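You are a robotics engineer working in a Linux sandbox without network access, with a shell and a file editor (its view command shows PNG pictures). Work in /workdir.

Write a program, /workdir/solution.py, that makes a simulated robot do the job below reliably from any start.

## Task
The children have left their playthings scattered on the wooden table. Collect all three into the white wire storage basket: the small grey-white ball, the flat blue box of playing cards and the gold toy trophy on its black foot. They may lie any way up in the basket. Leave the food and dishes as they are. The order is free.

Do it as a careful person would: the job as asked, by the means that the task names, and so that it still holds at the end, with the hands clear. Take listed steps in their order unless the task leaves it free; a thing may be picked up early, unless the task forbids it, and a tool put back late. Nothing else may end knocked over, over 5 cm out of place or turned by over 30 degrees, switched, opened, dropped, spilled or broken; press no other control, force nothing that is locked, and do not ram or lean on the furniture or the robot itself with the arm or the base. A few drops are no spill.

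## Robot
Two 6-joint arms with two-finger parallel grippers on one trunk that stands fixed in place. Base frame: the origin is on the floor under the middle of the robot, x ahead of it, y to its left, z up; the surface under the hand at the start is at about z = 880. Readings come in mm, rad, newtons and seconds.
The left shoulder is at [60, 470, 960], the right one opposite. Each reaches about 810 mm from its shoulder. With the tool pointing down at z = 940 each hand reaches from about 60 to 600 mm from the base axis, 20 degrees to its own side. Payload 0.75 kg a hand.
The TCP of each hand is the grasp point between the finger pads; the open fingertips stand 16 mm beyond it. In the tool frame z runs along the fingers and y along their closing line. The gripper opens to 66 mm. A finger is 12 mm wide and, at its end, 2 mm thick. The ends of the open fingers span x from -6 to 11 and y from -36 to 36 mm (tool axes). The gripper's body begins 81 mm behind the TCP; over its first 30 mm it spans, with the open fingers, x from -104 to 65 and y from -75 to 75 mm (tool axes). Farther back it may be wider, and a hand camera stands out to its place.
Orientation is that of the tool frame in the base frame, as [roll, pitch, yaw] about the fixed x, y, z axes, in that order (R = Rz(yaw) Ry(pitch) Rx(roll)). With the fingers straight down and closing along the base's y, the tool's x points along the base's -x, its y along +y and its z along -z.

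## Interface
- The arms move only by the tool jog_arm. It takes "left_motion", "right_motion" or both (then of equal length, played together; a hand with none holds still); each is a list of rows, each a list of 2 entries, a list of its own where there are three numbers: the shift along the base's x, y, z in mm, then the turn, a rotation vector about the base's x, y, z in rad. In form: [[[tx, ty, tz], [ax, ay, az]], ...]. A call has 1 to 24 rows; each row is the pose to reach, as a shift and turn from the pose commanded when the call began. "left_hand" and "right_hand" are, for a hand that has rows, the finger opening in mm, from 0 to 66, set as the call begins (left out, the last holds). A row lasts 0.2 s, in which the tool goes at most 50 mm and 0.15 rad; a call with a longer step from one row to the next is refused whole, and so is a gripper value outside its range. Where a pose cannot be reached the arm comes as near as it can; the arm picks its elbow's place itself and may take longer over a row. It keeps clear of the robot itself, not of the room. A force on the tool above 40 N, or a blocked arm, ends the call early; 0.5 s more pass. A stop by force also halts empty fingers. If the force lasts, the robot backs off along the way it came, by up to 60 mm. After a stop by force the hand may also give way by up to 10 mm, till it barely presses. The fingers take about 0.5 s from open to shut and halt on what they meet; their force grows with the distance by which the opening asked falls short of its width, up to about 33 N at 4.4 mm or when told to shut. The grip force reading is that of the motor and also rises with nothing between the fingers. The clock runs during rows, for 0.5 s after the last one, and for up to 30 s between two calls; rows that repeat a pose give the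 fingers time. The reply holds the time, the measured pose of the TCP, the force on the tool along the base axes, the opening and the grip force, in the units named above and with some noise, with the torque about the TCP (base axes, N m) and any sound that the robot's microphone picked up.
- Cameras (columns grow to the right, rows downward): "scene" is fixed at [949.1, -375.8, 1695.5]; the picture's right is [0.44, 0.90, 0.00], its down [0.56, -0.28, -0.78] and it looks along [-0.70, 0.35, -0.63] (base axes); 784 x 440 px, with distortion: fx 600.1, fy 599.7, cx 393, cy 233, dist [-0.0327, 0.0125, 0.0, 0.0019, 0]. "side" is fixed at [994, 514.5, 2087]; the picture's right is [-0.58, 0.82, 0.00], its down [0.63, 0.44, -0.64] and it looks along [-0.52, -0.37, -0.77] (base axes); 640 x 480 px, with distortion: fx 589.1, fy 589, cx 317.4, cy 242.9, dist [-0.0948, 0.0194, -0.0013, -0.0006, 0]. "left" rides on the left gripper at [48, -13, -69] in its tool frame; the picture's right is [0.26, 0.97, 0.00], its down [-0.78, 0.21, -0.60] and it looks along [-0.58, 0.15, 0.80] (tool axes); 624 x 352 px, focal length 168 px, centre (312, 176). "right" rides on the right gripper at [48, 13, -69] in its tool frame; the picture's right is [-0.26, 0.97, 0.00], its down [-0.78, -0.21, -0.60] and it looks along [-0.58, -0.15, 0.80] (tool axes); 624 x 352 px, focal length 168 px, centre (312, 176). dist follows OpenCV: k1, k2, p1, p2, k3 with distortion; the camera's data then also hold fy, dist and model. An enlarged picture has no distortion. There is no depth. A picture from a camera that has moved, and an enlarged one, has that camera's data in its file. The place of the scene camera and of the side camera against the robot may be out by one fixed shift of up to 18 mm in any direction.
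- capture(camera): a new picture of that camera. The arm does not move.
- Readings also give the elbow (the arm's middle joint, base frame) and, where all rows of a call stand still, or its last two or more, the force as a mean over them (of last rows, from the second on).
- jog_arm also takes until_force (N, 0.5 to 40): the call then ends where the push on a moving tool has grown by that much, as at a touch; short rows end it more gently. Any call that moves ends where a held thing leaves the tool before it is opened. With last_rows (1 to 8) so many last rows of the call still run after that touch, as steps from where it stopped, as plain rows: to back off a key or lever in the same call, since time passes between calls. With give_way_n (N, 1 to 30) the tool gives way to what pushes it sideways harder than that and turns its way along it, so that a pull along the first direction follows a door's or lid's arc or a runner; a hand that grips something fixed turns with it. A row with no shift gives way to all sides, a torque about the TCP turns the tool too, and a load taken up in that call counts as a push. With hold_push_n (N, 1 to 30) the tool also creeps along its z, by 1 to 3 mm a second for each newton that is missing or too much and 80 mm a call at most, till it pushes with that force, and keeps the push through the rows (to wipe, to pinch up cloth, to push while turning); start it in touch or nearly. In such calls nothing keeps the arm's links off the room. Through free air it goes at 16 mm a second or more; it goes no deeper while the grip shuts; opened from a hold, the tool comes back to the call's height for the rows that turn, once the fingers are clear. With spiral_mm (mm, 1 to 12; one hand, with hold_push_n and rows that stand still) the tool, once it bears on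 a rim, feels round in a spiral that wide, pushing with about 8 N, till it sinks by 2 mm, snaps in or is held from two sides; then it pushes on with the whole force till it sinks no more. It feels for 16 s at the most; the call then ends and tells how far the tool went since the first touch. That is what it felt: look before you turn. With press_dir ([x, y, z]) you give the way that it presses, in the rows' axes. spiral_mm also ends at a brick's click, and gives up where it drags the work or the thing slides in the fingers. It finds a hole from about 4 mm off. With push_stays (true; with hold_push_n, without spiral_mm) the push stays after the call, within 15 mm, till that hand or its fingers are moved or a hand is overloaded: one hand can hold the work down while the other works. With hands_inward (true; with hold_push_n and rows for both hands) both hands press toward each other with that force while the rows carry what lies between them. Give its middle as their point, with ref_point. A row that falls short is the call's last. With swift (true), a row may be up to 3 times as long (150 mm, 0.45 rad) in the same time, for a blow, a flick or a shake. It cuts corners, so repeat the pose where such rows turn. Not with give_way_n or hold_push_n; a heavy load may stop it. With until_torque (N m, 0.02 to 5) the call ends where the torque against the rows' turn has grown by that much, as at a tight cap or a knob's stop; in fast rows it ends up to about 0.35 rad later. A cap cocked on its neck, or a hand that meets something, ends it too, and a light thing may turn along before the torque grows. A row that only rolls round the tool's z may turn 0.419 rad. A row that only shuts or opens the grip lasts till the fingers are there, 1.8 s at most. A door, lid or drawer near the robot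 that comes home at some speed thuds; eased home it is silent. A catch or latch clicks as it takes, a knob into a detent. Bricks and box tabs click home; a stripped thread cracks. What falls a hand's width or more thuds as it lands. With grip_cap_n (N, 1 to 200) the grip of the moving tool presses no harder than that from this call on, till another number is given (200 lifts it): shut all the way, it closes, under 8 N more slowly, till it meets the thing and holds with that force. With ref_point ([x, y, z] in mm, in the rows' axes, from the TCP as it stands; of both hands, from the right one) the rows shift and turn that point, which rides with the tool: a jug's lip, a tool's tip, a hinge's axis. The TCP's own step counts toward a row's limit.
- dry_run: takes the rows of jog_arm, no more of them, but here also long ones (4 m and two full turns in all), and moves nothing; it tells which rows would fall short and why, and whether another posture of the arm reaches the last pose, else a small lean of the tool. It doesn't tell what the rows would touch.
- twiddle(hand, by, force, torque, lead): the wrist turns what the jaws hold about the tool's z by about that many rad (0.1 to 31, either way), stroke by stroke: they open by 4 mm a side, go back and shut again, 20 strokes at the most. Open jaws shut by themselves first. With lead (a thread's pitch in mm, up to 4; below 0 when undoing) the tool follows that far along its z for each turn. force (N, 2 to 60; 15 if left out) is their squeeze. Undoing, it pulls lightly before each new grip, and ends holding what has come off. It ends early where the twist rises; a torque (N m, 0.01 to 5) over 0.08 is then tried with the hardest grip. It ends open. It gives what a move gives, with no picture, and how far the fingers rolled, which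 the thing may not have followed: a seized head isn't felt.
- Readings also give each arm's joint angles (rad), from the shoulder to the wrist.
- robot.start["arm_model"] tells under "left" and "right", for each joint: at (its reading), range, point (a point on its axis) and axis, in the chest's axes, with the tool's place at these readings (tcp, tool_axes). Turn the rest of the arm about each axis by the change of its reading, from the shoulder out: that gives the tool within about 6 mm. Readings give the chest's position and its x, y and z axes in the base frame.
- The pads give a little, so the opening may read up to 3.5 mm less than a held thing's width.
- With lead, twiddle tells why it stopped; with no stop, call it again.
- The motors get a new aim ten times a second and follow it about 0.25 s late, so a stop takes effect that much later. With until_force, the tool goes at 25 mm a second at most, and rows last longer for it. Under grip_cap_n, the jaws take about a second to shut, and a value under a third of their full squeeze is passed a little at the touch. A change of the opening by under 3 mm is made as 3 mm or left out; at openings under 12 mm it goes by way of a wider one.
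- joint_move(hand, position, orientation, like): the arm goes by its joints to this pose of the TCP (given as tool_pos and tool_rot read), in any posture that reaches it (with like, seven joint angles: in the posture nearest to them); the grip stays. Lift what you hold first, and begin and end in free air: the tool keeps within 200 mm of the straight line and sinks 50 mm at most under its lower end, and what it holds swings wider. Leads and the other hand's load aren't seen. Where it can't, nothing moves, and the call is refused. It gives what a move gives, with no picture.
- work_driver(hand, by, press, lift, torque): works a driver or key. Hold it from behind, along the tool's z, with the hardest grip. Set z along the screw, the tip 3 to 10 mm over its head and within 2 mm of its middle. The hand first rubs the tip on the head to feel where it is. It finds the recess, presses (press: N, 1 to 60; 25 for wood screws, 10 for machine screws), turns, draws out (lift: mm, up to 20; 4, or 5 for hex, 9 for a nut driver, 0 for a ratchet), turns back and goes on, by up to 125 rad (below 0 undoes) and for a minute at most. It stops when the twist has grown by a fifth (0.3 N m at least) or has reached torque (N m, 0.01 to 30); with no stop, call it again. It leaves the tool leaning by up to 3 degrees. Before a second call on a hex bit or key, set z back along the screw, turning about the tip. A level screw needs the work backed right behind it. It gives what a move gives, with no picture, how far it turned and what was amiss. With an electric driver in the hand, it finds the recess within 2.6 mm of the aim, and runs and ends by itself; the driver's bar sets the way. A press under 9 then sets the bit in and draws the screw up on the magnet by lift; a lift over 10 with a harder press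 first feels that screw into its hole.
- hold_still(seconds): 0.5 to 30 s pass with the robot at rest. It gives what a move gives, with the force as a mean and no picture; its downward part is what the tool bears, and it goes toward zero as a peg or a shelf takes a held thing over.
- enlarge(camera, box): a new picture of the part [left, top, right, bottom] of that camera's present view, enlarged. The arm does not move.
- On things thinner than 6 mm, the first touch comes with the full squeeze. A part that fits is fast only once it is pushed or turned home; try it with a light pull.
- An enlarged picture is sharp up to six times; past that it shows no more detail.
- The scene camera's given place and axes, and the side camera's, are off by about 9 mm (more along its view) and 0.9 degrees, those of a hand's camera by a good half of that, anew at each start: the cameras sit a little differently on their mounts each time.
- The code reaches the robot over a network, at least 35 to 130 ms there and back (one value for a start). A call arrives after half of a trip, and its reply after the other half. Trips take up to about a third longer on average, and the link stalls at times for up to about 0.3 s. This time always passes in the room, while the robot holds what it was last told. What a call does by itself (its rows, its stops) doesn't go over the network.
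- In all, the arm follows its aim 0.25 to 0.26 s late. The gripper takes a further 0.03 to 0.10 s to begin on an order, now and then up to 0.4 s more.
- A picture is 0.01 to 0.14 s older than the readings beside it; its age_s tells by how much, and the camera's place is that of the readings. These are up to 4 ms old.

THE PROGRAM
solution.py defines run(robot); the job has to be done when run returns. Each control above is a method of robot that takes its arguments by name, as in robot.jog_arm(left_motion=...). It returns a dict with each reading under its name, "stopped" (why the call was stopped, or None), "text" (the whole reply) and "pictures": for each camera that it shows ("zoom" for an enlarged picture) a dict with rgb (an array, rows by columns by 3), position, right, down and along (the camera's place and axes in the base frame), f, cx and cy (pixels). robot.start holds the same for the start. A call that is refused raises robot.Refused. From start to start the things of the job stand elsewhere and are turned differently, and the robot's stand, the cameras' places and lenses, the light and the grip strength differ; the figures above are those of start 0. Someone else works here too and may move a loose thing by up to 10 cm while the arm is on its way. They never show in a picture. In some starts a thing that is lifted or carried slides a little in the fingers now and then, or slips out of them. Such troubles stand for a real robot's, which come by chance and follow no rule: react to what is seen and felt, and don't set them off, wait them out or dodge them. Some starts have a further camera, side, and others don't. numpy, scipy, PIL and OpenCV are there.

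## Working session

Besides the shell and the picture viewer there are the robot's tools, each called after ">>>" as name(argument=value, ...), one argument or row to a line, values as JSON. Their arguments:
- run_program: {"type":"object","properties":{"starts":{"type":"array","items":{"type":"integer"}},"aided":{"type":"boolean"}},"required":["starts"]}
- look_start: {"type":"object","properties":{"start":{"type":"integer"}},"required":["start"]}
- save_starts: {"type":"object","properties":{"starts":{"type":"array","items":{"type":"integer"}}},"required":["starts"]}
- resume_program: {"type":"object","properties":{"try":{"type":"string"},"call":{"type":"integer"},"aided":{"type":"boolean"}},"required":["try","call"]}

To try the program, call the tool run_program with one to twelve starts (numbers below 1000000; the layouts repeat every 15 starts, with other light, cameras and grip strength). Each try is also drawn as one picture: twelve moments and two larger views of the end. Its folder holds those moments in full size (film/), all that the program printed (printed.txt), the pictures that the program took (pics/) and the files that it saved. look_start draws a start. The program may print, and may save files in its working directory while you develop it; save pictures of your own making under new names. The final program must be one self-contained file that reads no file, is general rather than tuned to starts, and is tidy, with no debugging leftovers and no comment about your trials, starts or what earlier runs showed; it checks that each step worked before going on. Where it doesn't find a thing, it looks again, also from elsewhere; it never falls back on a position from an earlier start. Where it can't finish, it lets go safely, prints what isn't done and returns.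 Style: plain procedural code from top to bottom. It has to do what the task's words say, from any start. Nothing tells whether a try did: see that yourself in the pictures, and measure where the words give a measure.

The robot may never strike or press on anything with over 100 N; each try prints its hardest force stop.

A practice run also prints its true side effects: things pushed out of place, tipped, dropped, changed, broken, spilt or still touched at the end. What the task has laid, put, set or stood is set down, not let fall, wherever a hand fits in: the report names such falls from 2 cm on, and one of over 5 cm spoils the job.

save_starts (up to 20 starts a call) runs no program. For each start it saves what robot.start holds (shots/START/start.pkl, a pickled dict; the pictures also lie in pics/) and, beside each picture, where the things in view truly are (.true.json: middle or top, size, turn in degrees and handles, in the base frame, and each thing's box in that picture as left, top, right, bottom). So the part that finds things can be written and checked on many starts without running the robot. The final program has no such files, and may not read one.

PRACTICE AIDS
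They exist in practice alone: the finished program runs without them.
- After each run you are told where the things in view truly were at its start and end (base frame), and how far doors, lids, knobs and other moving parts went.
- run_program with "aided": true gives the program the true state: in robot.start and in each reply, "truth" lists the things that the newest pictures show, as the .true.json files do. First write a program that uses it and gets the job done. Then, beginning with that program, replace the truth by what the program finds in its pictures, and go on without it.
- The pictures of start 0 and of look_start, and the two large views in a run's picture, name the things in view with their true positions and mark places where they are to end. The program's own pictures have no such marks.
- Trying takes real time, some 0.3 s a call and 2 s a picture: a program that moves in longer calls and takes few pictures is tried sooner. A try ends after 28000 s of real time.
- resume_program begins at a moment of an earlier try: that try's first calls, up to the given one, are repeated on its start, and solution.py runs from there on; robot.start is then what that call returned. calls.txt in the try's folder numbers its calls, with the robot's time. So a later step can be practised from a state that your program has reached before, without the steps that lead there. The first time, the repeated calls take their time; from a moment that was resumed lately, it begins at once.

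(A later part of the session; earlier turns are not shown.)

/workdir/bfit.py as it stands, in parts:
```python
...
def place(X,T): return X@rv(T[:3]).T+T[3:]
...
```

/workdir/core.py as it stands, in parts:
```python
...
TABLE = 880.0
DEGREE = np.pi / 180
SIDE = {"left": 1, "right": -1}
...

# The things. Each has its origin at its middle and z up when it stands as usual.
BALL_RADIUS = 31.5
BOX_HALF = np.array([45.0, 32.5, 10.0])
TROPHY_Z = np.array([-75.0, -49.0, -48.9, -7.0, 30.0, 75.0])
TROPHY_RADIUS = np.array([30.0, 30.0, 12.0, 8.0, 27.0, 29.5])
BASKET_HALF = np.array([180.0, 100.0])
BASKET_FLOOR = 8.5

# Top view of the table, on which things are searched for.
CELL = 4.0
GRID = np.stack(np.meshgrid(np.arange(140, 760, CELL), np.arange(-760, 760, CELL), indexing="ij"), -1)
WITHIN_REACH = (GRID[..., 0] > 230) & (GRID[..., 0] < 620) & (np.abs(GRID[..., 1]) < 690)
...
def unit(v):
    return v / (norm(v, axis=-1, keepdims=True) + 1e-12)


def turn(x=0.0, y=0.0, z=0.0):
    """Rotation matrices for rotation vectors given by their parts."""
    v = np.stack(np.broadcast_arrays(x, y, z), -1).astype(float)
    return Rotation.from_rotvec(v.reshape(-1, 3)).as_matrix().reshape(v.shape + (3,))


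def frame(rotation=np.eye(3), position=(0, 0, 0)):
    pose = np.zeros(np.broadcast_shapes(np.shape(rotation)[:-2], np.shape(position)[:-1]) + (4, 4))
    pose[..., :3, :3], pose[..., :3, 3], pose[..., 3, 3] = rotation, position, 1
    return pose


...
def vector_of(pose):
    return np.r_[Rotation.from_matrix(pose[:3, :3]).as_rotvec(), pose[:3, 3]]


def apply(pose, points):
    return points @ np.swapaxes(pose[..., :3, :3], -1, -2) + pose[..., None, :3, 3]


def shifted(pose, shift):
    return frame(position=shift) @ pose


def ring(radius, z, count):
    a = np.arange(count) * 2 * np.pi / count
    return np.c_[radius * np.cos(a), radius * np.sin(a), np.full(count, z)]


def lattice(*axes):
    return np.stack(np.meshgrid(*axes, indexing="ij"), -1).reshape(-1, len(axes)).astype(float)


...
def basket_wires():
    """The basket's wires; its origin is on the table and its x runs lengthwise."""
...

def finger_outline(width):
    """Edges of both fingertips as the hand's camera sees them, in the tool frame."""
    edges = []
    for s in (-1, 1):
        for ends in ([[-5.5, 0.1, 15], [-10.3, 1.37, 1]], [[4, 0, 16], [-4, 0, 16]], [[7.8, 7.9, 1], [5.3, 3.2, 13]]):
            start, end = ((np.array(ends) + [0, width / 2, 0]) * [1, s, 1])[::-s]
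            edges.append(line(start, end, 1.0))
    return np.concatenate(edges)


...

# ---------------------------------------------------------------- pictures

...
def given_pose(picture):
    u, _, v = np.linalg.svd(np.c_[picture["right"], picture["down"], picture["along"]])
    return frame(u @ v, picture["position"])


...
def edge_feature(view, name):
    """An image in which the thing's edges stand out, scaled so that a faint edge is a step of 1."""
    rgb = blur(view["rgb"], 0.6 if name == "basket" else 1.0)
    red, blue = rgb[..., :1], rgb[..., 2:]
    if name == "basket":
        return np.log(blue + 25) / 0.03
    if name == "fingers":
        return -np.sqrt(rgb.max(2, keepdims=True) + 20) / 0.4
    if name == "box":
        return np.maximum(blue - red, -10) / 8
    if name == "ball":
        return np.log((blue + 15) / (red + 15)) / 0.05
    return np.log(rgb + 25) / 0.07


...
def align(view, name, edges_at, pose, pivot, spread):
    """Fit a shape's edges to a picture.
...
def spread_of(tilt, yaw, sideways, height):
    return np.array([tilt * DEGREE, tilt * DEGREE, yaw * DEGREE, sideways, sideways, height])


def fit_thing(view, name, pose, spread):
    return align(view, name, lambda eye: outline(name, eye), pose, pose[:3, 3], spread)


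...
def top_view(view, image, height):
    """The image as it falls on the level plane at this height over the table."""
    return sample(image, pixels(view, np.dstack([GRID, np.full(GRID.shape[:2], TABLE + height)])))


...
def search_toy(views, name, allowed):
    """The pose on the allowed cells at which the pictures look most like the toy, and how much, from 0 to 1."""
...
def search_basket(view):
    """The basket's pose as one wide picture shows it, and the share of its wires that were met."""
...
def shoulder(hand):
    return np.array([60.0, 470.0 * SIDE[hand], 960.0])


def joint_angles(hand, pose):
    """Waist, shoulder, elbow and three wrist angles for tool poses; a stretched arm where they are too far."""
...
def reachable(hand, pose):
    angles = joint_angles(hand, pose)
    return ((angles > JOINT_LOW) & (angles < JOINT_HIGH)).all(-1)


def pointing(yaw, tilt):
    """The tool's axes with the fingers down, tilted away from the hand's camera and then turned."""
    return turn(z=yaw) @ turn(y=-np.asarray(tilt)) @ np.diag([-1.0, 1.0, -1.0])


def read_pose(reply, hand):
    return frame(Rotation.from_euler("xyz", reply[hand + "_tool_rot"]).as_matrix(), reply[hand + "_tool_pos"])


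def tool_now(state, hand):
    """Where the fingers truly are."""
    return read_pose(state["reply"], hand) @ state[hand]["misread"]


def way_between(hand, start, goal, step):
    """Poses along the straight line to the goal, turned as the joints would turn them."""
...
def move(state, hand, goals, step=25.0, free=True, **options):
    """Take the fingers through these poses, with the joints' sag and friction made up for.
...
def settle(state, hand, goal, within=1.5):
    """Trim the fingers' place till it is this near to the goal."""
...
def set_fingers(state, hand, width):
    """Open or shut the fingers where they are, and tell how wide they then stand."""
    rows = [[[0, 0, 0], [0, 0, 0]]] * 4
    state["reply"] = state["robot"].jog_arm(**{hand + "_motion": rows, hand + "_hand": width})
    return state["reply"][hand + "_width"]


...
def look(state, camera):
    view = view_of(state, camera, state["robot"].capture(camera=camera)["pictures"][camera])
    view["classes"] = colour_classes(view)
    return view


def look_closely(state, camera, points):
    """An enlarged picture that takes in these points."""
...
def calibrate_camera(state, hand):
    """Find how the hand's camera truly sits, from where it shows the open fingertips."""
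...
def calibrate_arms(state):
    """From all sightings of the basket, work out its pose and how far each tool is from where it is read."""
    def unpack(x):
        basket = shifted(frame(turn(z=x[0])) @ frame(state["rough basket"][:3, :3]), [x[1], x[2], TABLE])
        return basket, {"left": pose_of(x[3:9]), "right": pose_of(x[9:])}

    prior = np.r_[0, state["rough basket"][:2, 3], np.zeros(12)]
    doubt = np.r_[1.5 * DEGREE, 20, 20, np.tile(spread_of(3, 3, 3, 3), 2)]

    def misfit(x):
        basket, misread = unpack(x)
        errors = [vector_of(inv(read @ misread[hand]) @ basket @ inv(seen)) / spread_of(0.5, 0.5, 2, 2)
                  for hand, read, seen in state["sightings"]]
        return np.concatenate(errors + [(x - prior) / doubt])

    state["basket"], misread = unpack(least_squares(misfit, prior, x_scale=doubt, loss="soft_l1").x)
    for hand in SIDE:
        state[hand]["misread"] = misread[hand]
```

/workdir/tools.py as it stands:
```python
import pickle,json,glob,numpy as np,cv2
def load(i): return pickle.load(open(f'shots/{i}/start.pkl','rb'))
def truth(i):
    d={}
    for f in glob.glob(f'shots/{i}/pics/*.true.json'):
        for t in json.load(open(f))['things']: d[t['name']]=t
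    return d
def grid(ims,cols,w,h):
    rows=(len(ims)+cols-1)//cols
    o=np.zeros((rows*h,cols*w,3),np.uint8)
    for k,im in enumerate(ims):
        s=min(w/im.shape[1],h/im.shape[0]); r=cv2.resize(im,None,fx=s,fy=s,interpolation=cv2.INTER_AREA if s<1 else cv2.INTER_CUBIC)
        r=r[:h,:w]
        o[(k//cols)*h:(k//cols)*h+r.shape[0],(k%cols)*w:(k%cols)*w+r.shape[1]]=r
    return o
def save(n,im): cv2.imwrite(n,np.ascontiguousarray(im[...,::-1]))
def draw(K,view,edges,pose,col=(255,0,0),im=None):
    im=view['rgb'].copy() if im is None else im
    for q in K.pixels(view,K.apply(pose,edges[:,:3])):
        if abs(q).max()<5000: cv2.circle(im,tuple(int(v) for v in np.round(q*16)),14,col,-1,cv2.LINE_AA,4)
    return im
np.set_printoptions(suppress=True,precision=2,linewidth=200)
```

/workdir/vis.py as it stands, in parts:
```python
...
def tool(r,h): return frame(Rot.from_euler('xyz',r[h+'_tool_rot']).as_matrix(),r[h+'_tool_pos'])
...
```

```bash
cd /workdir && python3 - <<'E'
s=open('p1.py').read()
s=s.replace('''        return np.log(blue + 25) / 0.03''','''        return (np.log(blue + 25) - np.log(red + 25) / 2) / 0.03''')
s=s.replace('''# The things. Each''','''# The open gripper as boxes in the tool frame, each by its lowest and its highest corner.
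GRIPPER = np.array([[[-9, -38, 0], [9, 38, 16]], [[-20, -52, -30], [17, 52, 0]], [[-33, -70, -81], [26, 70, -30]],
                    [[-35, -75, -111], [35, 75, -81]], [[-104, -27, -135], [-35, 27, -81]],
                    [[30, -30, -111], [65, 30, -55]], [[-40, -40, -240], [40, 40, -111]]], float)

# The things. Each''')
s=s.replace('''BASKET_FLOOR = 8.5
''','''BASKET_FLOOR = 8.5
BASKET_TOP = 170.0
DISH_HEIGHT = 120.0
TOYS = ("box", "trophy", "ball")
''')
s=s.replace('''def finger_outline(width):''','''def surface(name):
    """Points spread over a thing, for telling how near something comes to it."""
    if name == "ball":
        return np.concatenate([ring(BALL_RADIUS * np.cos(a), BALL_RADIUS * np.sin(a), 10) for a in np.linspace(-1.5, 1.5, 7)])
    if name == "box":
        return lattice(np.linspace(-1, 1, 5), np.linspace(-1, 1, 4), [-1, 1]) * BOX_HALF
    if name == "trophy":
        return np.concatenate([ring(np.interp(z, TROPHY_Z, TROPHY_RADIUS), z, 12) for z in (-75, -49, -25, 0, 30, 52, 75)])
    length, width = BASKET_HALF + 3
    heights = np.linspace(8, 158, 7)
    return np.r_[lattice(np.linspace(-length, length, 19), [-width, width], heights),
                 lattice([-length, length], np.linspace(-80, 80, 9), heights),
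                 lattice([-193, 193], np.linspace(-55, 55, 7), [BASKET_TOP])]


def finger_outline(width):''')
open('p1.py','w').write(s)
E
cat > p4.py <<'E'


# ---------------------------------------------------------------- planning

def heading(pose):
    """The turn about the vertical, as told by the pose's y axis."""
    return np.arctan2(-pose[0, 1], pose[1, 1])


def is_lying(name, pose):
    return name == "trophy" and pose[2, 2] < 0.7


def in_basket(state, pose):
    return bool((np.abs((inv(state["basket"]) @ pose)[:2, 3]) < BASKET_HALF).all())


def obstacles(state, *leaving_out):
    """Points on the basket and on the toys."""
    things = dict(state["toys"], basket=state["basket"])
    return np.concatenate([apply(pose, surface(name)) for name, pose in things.items()
                           if pose is not None and name not in leaving_out])


def dishes(state):
    """Points over the parts of the table that no camera has seen bare and that no known thing explains."""
    covered = ~state["bare"] & (np.cumsum(state["bare"], 0) > 10)
    for name, pose in state["toys"].items():
        if pose is not None:
            covered &= norm(GRID - pose[:2, 3], axis=-1) > (100 if is_lying(name, pose) else 65)
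    local = (GRID - state["basket"][:2, 3]) @ state["basket"][:2, :2]
    covered &= (np.abs(local) > BASKET_HALF + 20).any(-1)
    covered = cv2.morphologyEx(covered.astype(np.uint8), cv2.MORPH_OPEN, np.ones((6, 6)))
    places = GRID[::4, ::4][(covered - cv2.erode(covered, np.ones((11, 11))))[::4, ::4] > 0]
    return np.concatenate([np.c_[places, np.full(len(places), TABLE + z)] for z in np.linspace(20, DISH_HEIGHT, 4)])


def clearance(poses, points):
    """The least distance of the gripper at these poses from the points and, but for its fingers, from the table."""
    poses = np.reshape(poses, (-1, 4, 4))
    middle, half = GRIPPER.mean(1), np.ptp(GRIPPER, axis=1) / 2
    over_table = apply(poses, middle[2:])[..., 2] - np.abs(poses[:, 2, :3]) @ half[2:].T - TABLE
    local = apply(inv(poses), points).reshape(-1, 3)
    gaps = np.abs(local[(np.abs(local - [-20, 0, -110]) < [125, 115, 170]).all(1), None] - middle) - half
    distances = norm(np.maximum(gaps, 0), axis=-1) + np.minimum(gaps.max(-1), 0)
    return min(distances.min(initial=40), over_table.min() + 5)


def spacing(points, others):
    near = others[norm(others - points.mean(0), axis=1) < 130]
    return norm(points[:, None] - near, axis=-1).min(initial=40)


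def crowding(gap, least=4):
    """The cost of passing at this distance."""
    return max(20 - gap, 0) ** 2 / 8 if gap > least else np.inf


def strain(hand, poses):
    """The cost of the arm's posture, without bound where it cannot be taken."""
    angles = joint_angles(hand, poses)
    cost = 2 * angles[..., 3] ** 2 + angles[..., 5] ** 2 + 40 * np.maximum(0.7 - angles[..., 2], 0) ** 2
    return np.where(reachable(hand, poses), cost, np.inf)


def cheapest(costs, further_cost):
    """The least total cost and its index; the further cost is worked out only for those that could still win."""
    best = (np.inf, None)
    for index in np.argsort(costs)[:1500]:
        if costs[index] >= best[0]:
            break
        total = costs[index] + further_cost(index)
        if total < best[0]:
            best = (total, index)
    return best


def backed_off(poses, distance):
    return poses @ frame(position=np.multiply.outer(distance, [0, 0, -1]))


def raised(poses, height):
    return shifted(poses, np.multiply.outer(height, [0, 0, 1]))


def plan_release(state, hand, name, tool, thing, aside=False):
    """Where to set down a toy that was taken like this: in the basket, or aside on the table.

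    Returns the cost, and the tool's poses high over the place and at it.
    """
    basket, lying = state["basket"], is_lying(name, thing)
    inward = np.sign((inv(basket) @ np.r_[shoulder(hand), 1])[0])
    if aside:
        free = cv2.erode(state["bare"].astype(np.uint8), np.ones((27, 27))) & WITHIN_REACH
        spots, floor = GRID[::6, ::6][free[::6, ::6] > 0], TABLE
        spot_cost = norm(spots - thing[:2, 3], axis=1) / 30
        spots = spots[norm(spots - state["toys"]["box"][:2, 3], axis=1) > 190]
        spot_cost = norm(spots - thing[:2, 3], axis=1) / 30
    else:
        local = lattice(np.arange(-135, 136, 15), [-42.5, -20, 2.5, 25, 47.5], [0])
        spots, floor = apply(basket, local)[:, :2], TABLE + BASKET_FLOOR
        liked = {"box": 10, "trophy": 100 if lying else 125, "ball": 75}[name]
        spot_cost = ((local[:, 0] - inward * liked) / 15) ** 2 / 2 + np.abs(local[:, 1]) / 10
        spot_cost += 15 * (name == "trophy" and not lying) * np.isin(local[:, 1], [-20, 25])
    extra_tilts = {"ball": np.arange(-40, 41, 10), "box": [-15, 0, 15], "trophy": [0]}[name]
    spot, yaw, tilt, slant = lattice(range(len(spots)), np.arange(0, 360, 15), extra_tilts, [0, 0.6, 1.2]).T
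    spot = spot.astype(int)

    turns = turn(z=heading(basket) + yaw * DEGREE) @ turn(y=-tilt * DEGREE) @ turn(z=-heading(tool))
    things = frame(turns @ thing[:3, :3])
    depth = -(things[:, 2, :3] @ surface(name).T).min(1)
    things[:, :3, 3] = np.c_[spots[spot], floor + depth]
    tools = things @ inv(thing) @ tool
    way_out = np.c_[slant[:, None] * tools[:, :2, 2] / tools[:, 2, 2:3], np.ones(len(tools))]
    way_out *= 70 if aside else TABLE + BASKET_TOP + 18 - floor
    highs = shifted(tools, way_out)
    costs = spot_cost[spot] + strain(hand, tools) + strain(hand, highs) + 2 * slant
    costs += np.abs(tilt) * (0.02 if name == "ball" else 0.7) + 20 * (tools[:, 2, 2] + 0.92) ** 2

    others = obstacles(state, name)
    clutter = dishes(state) if aside else np.zeros((0, 3))

    def further_cost(i):
        cost = crowding(clearance(tools[i], others))
        if np.isfinite(cost):
            steps = np.linspace(0, 1, 7)[:, None] * way_out[i]
            gap = min(spacing(apply(shifted(things[i], step), surface(name)), others) for step in steps)
            cost = crowding(clearance(shifted(tools[i], steps), others)) + crowding(gap, 13)
            cost += crowding(clearance(tools[i], clutter), -np.inf)
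        return cost

    cost, best = cheapest(costs, further_cost)
    return (cost, None, None) if best is None else (cost, highs[best], tools[best])


def grasp_choices(name, thing):
    """Tool poses at which the toy can be held, each with its tilt in degrees and a cost."""
    level = frame(position=thing[:3, 3])
    if name == "box":
        yaw, tilt, along = lattice([0, 180], np.arange(-30, 41, 10), [-12, 0, 12]).T
        tools = frame(pointing(yaw * DEGREE, tilt * DEGREE))
        tips = np.c_[along, 0 * along, 3 + 5.5 * np.abs(np.sin(tilt * DEGREE)) - BOX_HALF[2]]
        tools[:, :3, 3] = tips - 16 * tools[:, :3, 2] + 7 * tools[:, :3, 2] * [1, 0, 0]
        return thing @ tools, tilt, np.abs(along) / 2 + ((tilt - 15) / 15) ** 2
    if is_lying(name, thing):
        yaw, tilt = lattice([0, 180], np.arange(-30, 41, 10)).T
        tools = frame(pointing(heading(thing) + yaw * DEGREE, tilt * DEGREE), -12 * thing[:3, 2])
        return level @ tools, tilt, ((tilt - 10) / 15) ** 2
    yaw, tilt = lattice(np.arange(0, 360, 15), np.arange(-10, 41, 10)).T
    tools = frame(pointing(yaw * DEGREE, tilt * DEGREE), [0, 0, 53 if name == "trophy" else 0])
    return level @ tools, tilt, ((tilt - 15) / 15) ** 2


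def way_in(name, grasp, side):
    """The tool's poses from just over the toy to the grasp.

    The box is hardly narrower than the open fingers. So the finger on this side goes down first and nudges the box
    along; that leaves just enough room for the other finger.
    """
    if name != "box":
        return np.array([raised(grasp, 58 if name == "ball" else 52), grasp])
    outward = side * grasp[:3, 1]
    tip = apply(grasp, np.array([[0, 33 * side, 16]]))[0]
    rolled = shifted(frame(turn(*(10 * DEGREE * np.cross([0, 0, 1], outward)))), tip) @ shifted(grasp, -tip)
    return np.array([shifted(pose, out * outward + [0, 0, up]) for pose, out, up in
                     ((rolled, 4, 30), (rolled, 4, 10), (rolled, -4, 10), (grasp, -7, 9), (grasp, -8, 0))])


def plan_grasp(state, hand, name, aside=False):
    """The best grasp from which the toy can also be set down: its cost, its tool pose and the finger that leads."""
    thing = state["toys"][name]
    grasps, tilts, costs = grasp_choices(name, thing)
    costs = costs + strain(hand, grasps) + strain(hand, raised(grasps, BASKET_TOP + 18)) / 2
    costs = np.where(reachable(hand, backed_off(grasps, 110)), costs, np.inf)
    sides = [-1, 1] if name == "box" else [1]
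    others, clutter = obstacles(state, name), dishes(state)
    release_costs = {}

    def further_cost(i):
        index, side = i // len(sides), sides[i % len(sides)]
        grasp = grasps[index]
        poses = np.r_[way_in(name, grasp, side), backed_off(grasp, [70, 110]), raised(grasp, [30, 90, 130])]
        cost = crowding(clearance(poses, others)) + crowding(clearance(poses, clutter), -np.inf) / 4
        if np.isfinite(cost) and tilts[index] not in release_costs:
            release_costs[tilts[index]] = plan_release(state, hand, name, grasp, thing, aside)[0]
        return cost + release_costs.get(tilts[index], 0) / 2

    cost, best = cheapest(np.repeat(costs, len(sides)), further_cost)
    return (cost, None, None) if best is None else (cost, grasps[best // len(sides)], sides[best % len(sides)])


def plan_vantage(hand, target, heading_liked=None):
    """A pose over everything on the table from which the hand's camera has the target in clear view."""
    yaw, tilt, height = lattice(np.arange(-120, 121, 15), np.arange(0, 51, 10), [1120, 1150, 1180]).T
    poses = frame(pointing(yaw * DEGREE, tilt * DEGREE), target)
    poses = backed_off(poses, (height - target[2]) / np.cos(tilt * DEGREE))
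    costs = 2 * strain(hand, poses) + (tilt / 15) ** 2 + (1180 - height) / 15
    return poses[costs.argmin()] if np.isfinite(costs.min()) else None
E
cat p1.py p2.py p3.py p4.py > core.py
cat > tmp/t4.py <<'E'
import sys,time; sys.path.insert(0,'/workdir')
from tools import *
import core as K
def desc(T): return f"({T[0,3]:.0f},{T[1,3]:.0f},{T[2,3]:.0f} y{np.degrees(K.heading(T)):.0f} t{np.degrees(np.arcsin(-T[2,0])) * -1:.0f})"
for i in range(15):
    t=truth(i); P=lambda n,d=0:K.frame(K.turn(z=np.radians(t[n]['yaw']+d)),t[n]['centre'])
    s={'toys':{'box':P('playing card box',90),'trophy':P('trophy'),'ball':P('dryer ball')},'basket':K.shifted(P('freezer basket',90),[0,0,-85])}
    s['bare']=(K.GRID[...,0]>290)&(K.GRID[...,0]<555)&(abs(K.GRID[...,1])<650)
    out=[]; t0=time.time()
    for n in K.TOYS:
        h='right' if n=='ball' else 'left'
        c,g,side=K.plan_grasp(s,h,n)
        if g is None: out.append(n+' NONE'); continue
        c2,hi,lo=K.plan_release(s,h,n,g,s['toys'][n]); s['toys'][n]=lo@np.linalg.inv(g)@s['toys'][n]
        out.append(f"{n} {c:.0f} {desc(g)}->{c2:.0f} {desc(lo)} u{(np.linalg.inv(s['basket'])@s['toys'][n])[:2,3].round()} sl{np.linalg.norm((hi-lo)[:2,3]):.0f}")
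    print(i,f'{time.time()-t0:.0f}s',*out,sep=' | ')
E
python3 tmp/t4.py
```

```text
0 | 6s | box 5 (376,405,900 y-96 t-10)->2 (372,77,908 y-84 t-10) u[30.  2.] sl0 | trophy 8 (481,332,1008 y-15 t-10)->11 (361,180,1016 y-84 t-10) u[135.   2.] sl0 | ball 3 (342,-303,911 y30 t-20)->5 (382,-14,920 y96 t-20) u[-60.   2.] sl39
1 | 2s | box NONE | trophy 9 (382,306,1008 y-30 t-40)->13 (408,-40,1016 y-60 t-40) u[-60.   3.] sl90 | ball 6 (443,-366,911 y60 t-30)->2 (408,-190,920 y60 t0) u[90.  2.] sl0
2 | 7s | box 11 (365,333,900 y-154 t-20)->2 (408,68,908 y-90 t-20) u[-15.   2.] sl0 | trophy 5 (428,481,1008 y-0 t-10)->9 (408,155,1016 y-60 t-10) u[-105.    3.] sl38 | ball 7 (358,-269,911 y30 t-10)->13 (408,-25,920 y60 t-10) u[75.  3.] sl38
3 | 3s | box 4 (313,367,900 y-67 t-20)->3 (373,-66,908 y-78 t-20) u[-15.   3.] sl78 | trophy NONE | ball 1 (385,-481,911 y-0 t-10)->2 (392,-157,920 y87 t-10) u[75.  2.] sl0
4 | 4s | box 2 (319,263,900 y-18 t-20)->2 (364,-24,908 y-81 t-20) u[15.  2.] sl39 | trophy 16 (452,333,1008 y-15 t-20)->31 (350,62,1016 y-81 t-20) u[105.   3.] sl39 | ball 1 (345,-416,911 y15 t-10)->2 (381,-130,920 y69 t-0) u[-90.   2.] sl0
5 | 2s | box 6 (333,377,900 y-51 t-30)->4 (408,-31,908 y-90 t-30) u[-15.   3.] sl62 | trophy 17 (366,266,1008 y-30 t-20)->34 (408,55,1016 y-30 t-20) u[-105.    2.] sl78 | ball 1 (451,-387,911 y15 t-10)->1 (408,-125,920 y75 t-10) u[75.  3.] sl0
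6 | 5s | box 11 (353,325,900 y-90 t-20)->14 (478,-2,908 y-60 t-20) u[-45.  25.] sl78 | trophy NONE | ball 2 (350,-370,911 y15 t-10)->4 (458,-125,920 y75 t-10) u[75.  2.] sl19
7 | 3s | box 17 (316,242,899 y-152 t0)->21 (407,-3,918 y-75 t-15) u[-45.   2.] sl58 | trophy NONE | ball 1 (358,-390,911 y15 t-10)->1 (408,-125,920 y75 t-10) u[75.  2.] sl0
8 | 7s | box 39 (483,323,900 y93 t-20)->1 (370,45,908 y-81 t-20) u[15.  2.] sl0 | trophy 13 (510,434,1008 y-0 t-20)->27 (358,119,1016 y9 t-20) u[105.   3.] sl39 | ball 4 (494,-290,911 y30 t-20)->7 (386,-58,920 y99 t-10) u[-75.   3.] sl38
9 | 7s | box 2 (353,394,900 y34 t-10)->1 (363,84,908 y-66 t-10) u[-15.   3.] sl0 | trophy 5 (487,458,1008 y-0 t-10)->8 (350,171,1016 y-66 t-10) u[-105.    2.] sl0 | ball 10 (484,-246,911 y30 t-20)->20 (378,-7,920 y69 t-10) u[75.  2.] sl38
10 | 3s | box 5 (316,362,900 y-77 t-20)->4 (372,-44,908 y-91 t-20) u[15.  2.] sl78 | trophy 20 (492,271,1008 y-30 t-40)->33 (418,42,1016 y-1 t-40) u[105. -43.] sl90 | ball 1 (339,-446,911 y-0 t-10)->2 (370,-152,920 y59 t0) u[-90.   2.] sl0
11 | 4s | box 3 (359,378,900 y-16 t-30)->3 (407,20,908 y-90 t-30) u[-15.   2.] sl0 | trophy 13 (469,366,1008 y-15 t-20)->25 (407,105,1016 y-45 t-20) u[-105.    2.] sl39 | ball 2 (327,-314,911 y30 t-10)->3 (408,-75,920 y75 t-10) u[75.  3.] sl19
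12 | 7s | box 9 (387,437,900 y-73 t-30)->4 (458,20,908 y-90 t-30) u[-15.   2.] sl62 | trophy 16 (380,317,1008 y-30 t-30)->29 (458,105,1016 y0 t-30) u[-105.    2.] sl62 | ball 7 (436,-297,911 y30 t-10)->13 (458,-75,920 y60 t-10) u[75.  2.] sl38
13 | 7s | box 2 (366,472,900 y31 t-10)->3 (407,67,908 y-75 t-10) u[-15.   3.] sl19 | trophy 11 (495,314,1008 y-60 t-30)->18 (408,155,1016 y15 t-30) u[-105.    3.] sl62 | ball 13 (438,-217,911 y45 t-30)->20 (407,-25,919 y60 t-10) u[75.  2.] sl38
14 | 6s | box 4 (346,368,899 y14 t0)->4 (378,96,908 y-70 t0) u[-30.   2.] sl0 | trophy 9 (486,478,1008 y-0 t-30)->15 (435,162,1016 y5 t-30) u[-105.   48.] sl0 | ball 3 (421,-368,911 y15 t-10)->6 (359,-7,920 y80 t-10) u[75.  3.] sl38
```

```bash
cd /workdir && python3 - <<'E'
s=open('p4.py').read()
a=s.index('def plan_release'); b=s.index('def grasp_choices')
s=s[:a]+'''def free_spots(state, hand, name, thing, aside):
    """Places for a toy, in the basket or aside on the bare table, each with a cost."""
    if aside:
        free = cv2.erode(state["bare"].astype(np.uint8), np.ones((27, 27))) & WITHIN_REACH
        spots = GRID[::6, ::6][free[::6, ::6] > 0]
        spots = spots[norm(spots - state["toys"]["box"][:2, 3], axis=1) > 190]
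        return np.c_[spots, np.full(len(spots), TABLE)], norm(spots - thing[:2, 3], axis=1) / 30
    toward_arm = np.sign((inv(state["basket"]) @ np.r_[shoulder(hand), 1])[0])
    spots = lattice(np.arange(-135, 136, 15), [-42.5, -20, 2.5, 25, 47.5], [BASKET_FLOOR])
    liked = {"box": 0, "trophy": 115, "ball": 90}[name]
    costs = ((spots[:, 0] - toward_arm * liked) / 20) ** 2 + np.abs(spots[:, 1]) / 10
    if name == "trophy" and not is_lying(name, thing):
        costs[np.isin(spots[:, 1], [-20, 25])] = np.inf  # Its foot needs two wires of the floor under it.
    return apply(state["basket"], spots)[costs < 60], costs[costs < 60]


def plan_release(state, hand, name, tool, thing, aside=False):
    """How to set down a toy that rests like this in the tool: the cost, and the tool's poses over the place and at it."""
    spots, spot_costs = free_spots(state, hand, name, thing, aside)
    if not len(spots):
        return np.inf, None, None
    tilts = {"ball": np.arange(-40, 41, 10), "box": [-15, 0, 15], "trophy": [0]}[name]
    sways = [0, 10, 20] if name == "trophy" else [0]
    spot, yaw, tilt, slant, sway = lattice(range(len(spots)), np.arange(0, 360, 15), tilts, [0, 0.6, 1.2], sways).T
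    spot, grip = spot.astype(int), inv(tool) @ thing

    def resting(tilt):
        things = frame(turn(z=heading(state["basket"]) + yaw * DEGREE) @ turn(y=-tilt * DEGREE)
                       @ turn(z=-heading(tool)) @ thing[:3, :3], spots[spot])
        return raised(things, -(things[:, 2, :3] @ surface(name).T).min(1)) @ inv(grip)

    lows = resting(tilt)
    lean = lows[:, :2, 2] / lows[:, 2, 2:3]
    rise = 60 if aside else BASKET_TOP + 18 - BASKET_FLOOR
    highs = resting(tilt + sway * np.sign(tool[2, 0] * -1))
    highs = shifted(highs, np.c_[lean * slant[:, None] * rise + unit(lean) * sway[:, None] * -1.2, np.full(len(lean), rise)])
    costs = spot_costs[spot] + strain(hand, lows) + strain(hand, highs) + 2 * slant + sway / 3
    costs += np.abs(tilt) * (0.02 if name == "ball" else 0.7) + 20 * (lows[:, 2, 2] + 0.92) ** 2
    others, clutter, skin = obstacles(state, name), dishes(state), surface(name)

    def further_cost(i):
        cost = crowding(clearance(lows[i], others)) + crowding(spacing(apply(lows[i] @ grip, skin), others), 13)
        if np.isfinite(cost):
            way = way_between(hand, highs[i], lows[i], 35)
            gap = min(spacing(apply(pose @ grip, skin), others) for pose in way)
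            cost = crowding(clearance(way, others)) + crowding(gap, 13) + aside * crowding(clearance(way, clutter), -np.inf)
        return cost

    cost, best = cheapest(costs, further_cost)
    return (cost, None, None) if best is None else (cost, highs[best], lows[best])


'''+s[b:]
s=s.replace('+ angles[..., 5] ** 2 + 40','+ 0.4 * angles[..., 5] ** 2 + 40')
s=s.replace('''    yaw, tilt = lattice(np.arange(0, 360, 15), np.arange(-10, 41, 10)).T
    tools = frame(pointing(yaw * DEGREE, tilt * DEGREE), [0, 0, 53 if name == "trophy" else 0])
    return level @ tools, tilt, ((tilt - 15) / 15) ** 2''','''    yaw, tilt = lattice(np.arange(0, 360, 15), np.arange(-30, 41, 10)).T
    tools = frame(pointing(yaw * DEGREE, tilt * DEGREE), [0, 0, 57 if name == "trophy" else 0])
    return level @ tools, tilt, (tilt / 20) ** 2''')
s=s.replace("np.sign(tool[2, 0] * -1)","np.sign(-tool[2, 0])").replace("+ unit(lean) * sway[:, None] * -1.2","- 1.2 * unit(lean) * sway[:, None]")
open('p4.py','w').write(s)
E
cat p1.py p2.py p3.py p4.py > core.py
python3 - <<'E'
import sys; sys.path.insert(0,'/workdir')
import core as K, numpy as np
R=K.pointing(0,.3); print(R.round(2), (R[:2,2]/R[2,2]))
E
sed -i 's/np.degrees(np.arcsin(-T\[2,0\])) \* -1/np.degrees(np.arcsin(-T[2,0]))/; s/ sl{np/ hi{desc(hi)[-5:]} sl{np/' tmp/t4.py; python3 tmp/t4.py | cut -d'|' -f1-4
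```

```text
[[-0.96  0.    0.3 ]
 [ 0.    1.    0.  ]
 [-0.3   0.   -0.96]] [-0.30933625 -0.        ]
0 | 10s | box 3 (376,406,900 y-96 t20)->1 (375,49,908 y-84 t20) u[0. 2.] hi t20) sl0 | trophy 3 (481,332,1012 y-15 t20)->4 (366,135,1021 y-39 t20) u[90.  2.] hi t20) sl0 
1 | 2s | box NONE | trophy 6 (382,306,1012 y-30 t20)->11 (408,-10,1020 y-45 t20) u[-90.   3.] hi t30) sl76 
2 | 12s | box 6 (365,333,900 y-154 t20)->2 (407,68,908 y-90 t20) u[-15.   2.] hi t20) sl0 | trophy 4 (428,481,1012 y-0 t10)->7 (407,155,1020 y-60 t10) u[-105.    3.] hi t20) sl17 
3 | 3s | box 3 (313,367,900 y-67 t20)->4 (373,-66,908 y-78 t20) u[-15.   2.] hi t20) sl78 | trophy 6 (428,340,1012 y-15 t10)->11 (355,19,1020 y-48 t10) u[-105.    3.] hi t30) sl33 
4 | 5s | box 2 (319,263,900 y-18 t20)->3 (364,-24,908 y-81 t20) u[15.  2.] hi t20) sl39 | trophy 5 (452,333,1012 y-15 t10)->9 (350,62,1020 y-51 t10) u[105.   3.] hi t20) sl36 
5 | 5s | box 5 (333,377,900 y-51 t30)->3 (407,-45,908 y-90 t30) u[0. 2.] hi t30) sl62 | trophy 5 (366,266,1012 y-30 t20)->8 (407,40,1021 y-45 t20) u[-90.   2.] hi t20) sl78 
6 | 14s | box 9 (353,326,900 y-90 t30)->10 (458,-45,908 y-90 t30) u[0. 2.] hi t30) sl124 | trophy 6 (428,216,1012 y-60 t20)->10 (457,40,1020 y-45 t20) u[-90.   3.] hi t30) sl76 
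7 | 6s | box 15 (316,242,899 y-152 t-0)->23 (407,-3,918 y-75 t15) u[-45.   2.] hi t15) sl58 | trophy 18 (440,255,1012 y-30 t20)->33 (407,85,1020 y-90 t20) u[-135.    2.] hi t40) sl35 
8 | 12s | box 35 (483,323,900 y93 t20)->1 (372,31,908 y-81 t20) u[0. 2.] hi t20) sl0 | trophy 4 (510,434,1012 y-0 t20)->5 (360,105,1020 y-81 t20) u[90.  2.] hi t20) sl39 
9 | 9s | box 1 (353,394,900 y34 t10)->0 (366,69,908 y-66 t10) u[-0.  2.] hi t10) sl0 | trophy 2 (487,458,1012 y-0 t10)->1 (350,171,1020 y-51 t10) u[-105.    3.] hi t10) sl0 
10 | 4s | box 4 (316,362,900 y-77 t20)->4 (372,-44,908 y-91 t20) u[15.  2.] hi t20) sl78 | trophy 14 (492,271,1012 y135 t-20)->12 (374,58,1020 y89 t-20) u[120.   2.] hit-30) sl37 
11 | 7s | box 2 (359,378,900 y-16 t30)->3 (408,20,908 y-90 t30) u[-15.   3.] hi t30) sl0 | trophy 6 (469,366,1012 y-15 t10)->11 (407,105,1020 y-60 t10) u[-105.    2.] hi t30) sl14 
12 | 14s | box 6 (387,437,900 y-73 t30)->4 (458,19,908 y-90 t30) u[-15.   3.] hi t30) sl62 | trophy 7 (380,317,1012 y-30 t10)->13 (458,105,1021 y-60 t10) u[-105.    3.] hi t30) sl33 
13 | 11s | box 2 (364,471,900 y31 t20)->2 (408,68,908 y-90 t20) u[-15.   2.] hi t20) sl0 | trophy 8 (495,314,1012 y-60 t30)->9 (408,155,1020 y15 t30) u[-105.    3.] hi t30) sl62 
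14 | 6s | box 4 (346,368,899 y14 t-0)->5 (353,85,908 y-10 t-0) u[-15. -20.] hi t-0) sl0 | trophy 3 (486,478,1012 y-0 t20)->4 (391,170,1020 y5 t20) u[-105.    3.] hi t20) sl39 
```

```bash
cd /workdir && sed -i 's/rise - 1.2 \* unit(lean)/rise + 1.2 * unit(lean)/; s/"ball": np.arange(-40, 41, 10), "box": \[-15, 0, 15\]/"ball": [-30, -15, 0, 15, 30], "box": [-22, -12, 0, 12, 22]/' p4.py && cat > p5.py <<'E'


# ---------------------------------------------------------------- finding things

def levelled(basket):
    return frame(turn(z=heading(basket)), [*basket[:2, 3], TABLE])


def travel(state, hand, goal, load=None):
    """Go to the goal: straight where that is clear, else up over everything, across and down."""
    start = tool_now(state, hand)
    others = np.r_[obstacles(state, load), dishes(state)]
    if load is None and clearance(way_between(hand, start, goal, 25), others) > 18:
        return move(state, hand, [goal])
    height = TABLE + BASKET_TOP + 45
    stops = [raised(pose, height - pose[2, 3]) for pose in (start, goal) if pose[2, 3] < height]
    return move(state, hand, stops + [goal])


def home(hand):
    """A pose clear of everything, from which the hand's camera overlooks its side of the table."""
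    return frame(pointing(-0.15 * SIDE[hand], 0.3), [300, 390 * SIDE[hand], 1190])


def sight_basket(state, hand, spread):
    """The basket as the hand's camera shows it near its known place, or None."""
    view = look(state, hand)
    pose, share, seen = align(view, "basket", lambda eye: basket_wires(), state["basket"], tool_now(state, hand)[:3, 3], spread)
    return pose if share > 0.45 and share * seen > 0.15 else None


def find_basket(state, views):
    fits = [search_basket(view) for view in views]
    pose, share, seen = max(fits, key=lambda fit: fit[1] * fit[2])
    if share * seen > 0.4:
        state["basket"] = levelled(pose)
    return share * seen > 0.4


def calibrate(state):
    """Bring both hands and all cameras into agreement, with the basket as the common mark."""
    if not find_basket(state, [look(state, camera) for camera in state["fixed"]]):
        return False
    state["rough basket"], state["sightings"] = state["basket"], []
    for hand in SIDE:
        if not calibrate_camera(state, hand):
            return False
        ends = apply(state["basket"], np.array([[-90.0, 0, 60], [90, 0, 60]]))
        near_end = ends[norm(ends - shoulder(hand), axis=1).argmin()]
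        spread = spread_of(2.5, 2.5, 14, 5)
        for pose in (plan_vantage(hand, near_end), home(hand)):
            if pose is None or not travel(state, hand, pose):
                continue
            basket = sight_basket(state, hand, spread)
            if basket is not None:
                state["sightings"].append((hand, read_pose(state["reply"], hand), inv(tool_now(state, hand)) @ basket))
                calibrate_arms(state)
                spread = spread_of(1, 1, 4, 4)
        if not any(sighting[0] == hand for sighting in state["sightings"]):
            return False
    for camera in state["fixed"]:
        view = look(state, camera)
        basket, share, seen = fit_thing(view, "basket", state["basket"], spread_of(1, 1, 18, 10))
        if share * seen > 0.4:
            state["fixed"][camera] = state["basket"] @ inv(basket) @ view["pose"]
    return True


def survey(state, names):
    """Look with every camera, and note where these toys are and where the table is bare."""
    views = [look(state, camera) for camera in [*state["fixed"], *SIDE]]
    for view in views:
        if view["classes"]:
            state["bare"] |= top_view(view, view["classes"]["wood"], 0) > 0.5
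    for name in names:
        score, pose = search_toy(views, name, WITHIN_REACH)
        if score > LEAST_SCORE and in_basket(state, pose):
            pose = raised(pose, BASKET_FLOOR)
        state["toys"][name] = pose if score > LEAST_SCORE else None


def inspect(state, hand, name, doubt):
    """Measure a toy's pose with the hand's camera. Returns False if it is not within about doubt of its known place."""
    known = state["toys"][name]
    view = look_closely(state, hand, apply(known, surface(name) + unit(surface(name)) * (8 + 1.5 * doubt)))
    can_turn = name == "box" or is_lying(name, known)
    pose, share, seen = fit_thing(view, name, known, spread_of(0.7, doubt * 0.7 if can_turn else 0.01, doubt, 3))
    if share < 0.55 or seen < 0.3:
        return False
    state["toys"][name] = pose
    return True


# ---------------------------------------------------------------- handling

def holds(state, hand, name):
    width = state["reply"][hand + "_width"]
    return {"ball": 52, "box": 56, "trophy": 8}[name] < width < 65.5


def pick(state, hand, name, aside):
    """Take the toy. Returns the tool's pose at the grasp, or None."""
    _, grasp, side = plan_grasp(state, hand, name, aside)
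    if grasp is None:
        return None
    hold = inv(state["toys"][name]) @ grasp
    if not travel(state, hand, backed_off(grasp, 110)) or not inspect(state, hand, name, 9):
        return None
    for _ in range(3):
        hover = way_in(name, state["toys"][name] @ hold, side)[0]
        if not move(state, hand, [raised(hover, 15), hover], 15) or not inspect(state, hand, name, 4):
            return None
        way = way_in(name, state["toys"][name] @ hold, side)
        if norm(way[0, :3, 3] - tool_now(state, hand)[:3, 3]) < 6:
            break
    else:
        return None
    if not settle(state, hand, way[0]) or not move(state, hand, way[1:], 4, free=False):
        return None
    set_fingers(state, hand, 0)
    tool = tool_now(state, hand)
    if not holds(state, hand, name):
        return None
    state["toys"][name] = tool @ inv(hold)
    return tool


def put(state, hand, name, tool, aside):
    """Carry the toy that was taken at this tool pose to its place, and set it down there."""
    thing = state["toys"][name]
    _, high, low = plan_release(state, hand, name, tool, thing, aside)
    if high is None:
        return False
    lifted = raised(tool, BASKET_TOP + 18)
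    if not move(state, hand, [raised(tool, 25)], 6) or not holds(state, hand, name):
        return False
    if not move(state, hand, [lifted, high], 18) or not holds(state, hand, name):
        return False
    if not move(state, hand, [way_between(hand, high, low, 15)[-2]], 15) or not move(state, hand, [low], 4, free=False):
        return False
    set_fingers(state, hand, 66)
    state["toys"][name] = low @ inv(tool) @ thing
    return move(state, hand, [raised(low, 25)], 6) and move(state, hand, [high], 18)


def new_state(robot):
    state = {"robot": robot, "reply": robot.start, "toys": {}, "bare": np.zeros(GRID.shape[:2], bool)}
    state["fixed"] = {camera: given_pose(picture) for camera, picture in robot.start["pictures"].items() if camera not in SIDE}
    for hand in SIDE:
        tool = read_pose(robot.start, hand)
        state[hand] = {"command": tool, "lag": np.zeros((2, 6)), "misread": np.eye(4),
                       "camera": inv(tool) @ given_pose(robot.start["pictures"][hand])}
    return state


def run(robot):
    state = new_state(robot)
    calibrate(state)
    survey(state, TOYS)
    for name in TOYS:
        hand = "left" if state["toys"][name][1, 3] > state["basket"][1, 3] else "right"
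        tool = pick(state, hand, name, False)
        if tool is None or not put(state, hand, name, tool, False):
            set_fingers(state, hand, 66)
        travel(state, hand, home(hand))
        survey(state, TOYS)
E
sed -i 's/^TOYS = /LEAST_SCORE = 0.25\nTOYS = /' p1.py
cat > build.sh <<'E'
cd /workdir && cat p1.py p2.py p3.py p4.py p5.py > core.py
E
cat > wrap.py <<'E'
"""dev wrapper: logs what core does"""
import sys,pickle,time; sys.path.insert(0,'/workdir')
import numpy as np, cv2
np.set_printoptions(suppress=True,precision=1,linewidth=200)
import core as K
from tools import draw,grid,save
np.set_printoptions(suppress=True,precision=1,linewidth=200)
NAMES={'ball':'dryer ball','box':'playing card box','trophy':'trophy','basket':'freezer basket'}
LOG=[];IMS=[];TR={};OUT=open('log.txt','w');S={}
def say(*a): print(*a,file=OUT,flush=True)
def vec(T):
    v=K.vector_of(T); v[:3]/=K.DEGREE; return v
def desc(T): return 'None' if T is None else f"({T[0,3]:.0f},{T[1,3]:.0f},{T[2,3]:.0f} y{np.degrees(K.heading(T)):.0f} t{np.degrees(np.arcsin(-T[2,0])):.0f})"
def tru(n):
    t=TR.get(NAMES[n]); return '' if not t else f"[true {t['centre']} y{t.get('yaw')} t{t.get('tilt','')}]"
class Proxy:
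    def __init__(s,r): s.r=r; s.start=r.start; s.Refused=r.Refused; s.n=0; s.note(r.start)
    def note(s,x):
        for t in x.get('truth') or []: TR[t['name']]=t
    def __getattr__(s,k):
        def f(**a):
            x=getattr(s.r,k)(**a); s.n+=1; s.note(x)
            if x.get('stopped'): say('   STOP',s.n,str(x['stopped'])[:150])
            return x
        return f
def wrap(name,after):
    f=getattr(K,name,None)
    if f is None: return
    def g(*a,**k):
        t=time.time(); r=f(*a,**k); S['dt']=time.time()-t; after(r,*a,**k); return r
    setattr(K,name,g)
def a_align(r,view,name,edges,pose,pivot,spread):
    P,q,seen=r; d=vec(P@np.linalg.inv(pose)); d[3:]=P[:3,3]-pose[:3,3]
    if not(name=='basket' and 'dist' in view and q<.5): say(f'  fit {name} q{q:.2f} seen{seen:.2f} d{d} {desc(P)}',tru(name) if name in NAMES else '')
    if name not in('fingers','basket') or q<.5 and 'dist' not in view:
        im=draw(K,view,edges(K.apply(np.linalg.inv(P),view['pose'][None,:3,3])[0]),P); cv2.putText(im,f'{S["p"].n} {name} {q:.2f}',(5,25),0,.8,(0,255,0),2); IMS.append(im)
    LOG.append(('fit',name,{k:v for k,v in view.items() if k!='classes'},pose,pivot,spread,r,dict(TR)))
def a_move(r,state,hand,goals,step=25,free=True,**k):
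    e=(K.tool_now(state,hand)-goals[-1])[:3,3]; rp=state['reply']
    if step<25 or not r or np.linalg.norm(e)>5: say(f'  #{S["p"].n} {hand[0]} mv {desc(goals[-1])} e{e} F{np.array(rp[hand+"_wrist_force"]).round()} w{rp[hand+"_width"]}','' if r else 'STOPPED')
def a_search(r,views,name,*a,**k):
    say(f' search {name} {r[0]:.2f} {desc(r[1])}',tru(name))
    if name=='box' or len(LOG)==0 or LOG[-1][0]!='search': LOG.append(('search',[{k:v for k,v in w.items() if k!='classes'} for w in views],dict(TR)))
def go(robot,fn=None):
    wrap('align',a_align); wrap('move',a_move); wrap('search_toy',a_search)
    wrap('set_fingers',lambda r,s,h,w,**k: say(f'  #{S["p"].n} {h[0]} fingers {w} -> {r} grip {s["reply"][h+"_grip_force"]}'))
    wrap('plan_grasp',lambda r,s,h,n,*a,**k: say(f' plan {h} {n} {a} cost {r[0]:.0f} {desc(r[1])} side {r[2]} {S["dt"]:.1f}s'))
    wrap('pick',lambda r,s,h,n,*a: say(f'PICK {n}',r is not None and r is not False))
    wrap('put',lambda r,s,h,n,*a: say(f'PUT {n}',r))
    wrap('calibrate',lambda r,s: say('CAL',r,vec(s['left']['misread']),vec(s['right']['misread']),desc(s.get('basket')),tru('basket')))
    S['p']=Proxy(robot)
    try: (fn or K.run)(S['p'])
    finally:
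        pickle.dump(LOG,open('log.pkl','wb'))
        if IMS: save('fits.png',grid(IMS[:24],4,468,264))
E
cat > solution.py <<'E'
import sys; sys.path.insert(0,'/workdir')
import wrap
def run(robot): wrap.go(robot)
E
python3 - <<'E'
s=open('/workdir/p4.py').read()
s=s.replace('''    covered = ~state["bare"] & (np.cumsum(state["bare"], 0) > 10)
''','''    covered = ~state["bare"] & (np.cumsum(state["bare"], 0) > 10) & (GRID[..., 0] < 700)
''')
open('/workdir/p4.py','w').write(s)
E
sh build.sh
```

```text
(no output)
```

>>> run_program(
  starts=[9],
  aided=true,
)

```text
start 9: the program ran to its end; ended at 112 s after 68 calls; force stops 0; side effects: none; picture: runs/010_start9/film.png
truly, at the start (base frame, mm): dryer ball middle [484.0, -246.0, 911.0], turned 131.0 degrees; freezer basket middle [364.0, 67.0, 965.0], turned -171.0 degrees; playing card box middle [354.0, 395.0, 890.0], turned -56.0 degrees; trophy middle [487.0, 458.0, 955.0], turned 116.0 degrees; coffee cup middle [600.0, 390.0, 928.0], turned 90.0 degrees; kitchen scale tare button middle [604.0, -525.0, 899.0], slid to -0.0 (shut 0.0, open 2.0); table spoon middle [640.0, 480.0, 882.0], turned 95.0 degrees; red mug middle [598.0, 263.0, 926.0], turned -90.0 degrees
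truly, at the end (base frame, mm): dryer ball middle [484.0, -246.0, 911.0], turned 131.0 degrees; freezer basket middle [364.0, 67.0, 965.0], turned -171.0 degrees; playing card box middle [367.0, 67.0, 896.0], turned -154.0 degrees; trophy middle [349.0, 157.0, 961.0], turned 80.0 degrees; coffee cup middle [600.0, 390.0, 928.0], turned 90.0 degrees; red mug middle [598.0, 263.0, 926.0], turned -90.0 degrees; kitchen scale tare button middle [604.0, -525.0, 899.0], slid to -0.0 (shut 0.0, open 2.0)
truly, parts that move: kitchen scale tare button slides from 0 (shut) to 2 (open) mm: -0 at the start, -0 to -0 on the way, -0 at the end
```

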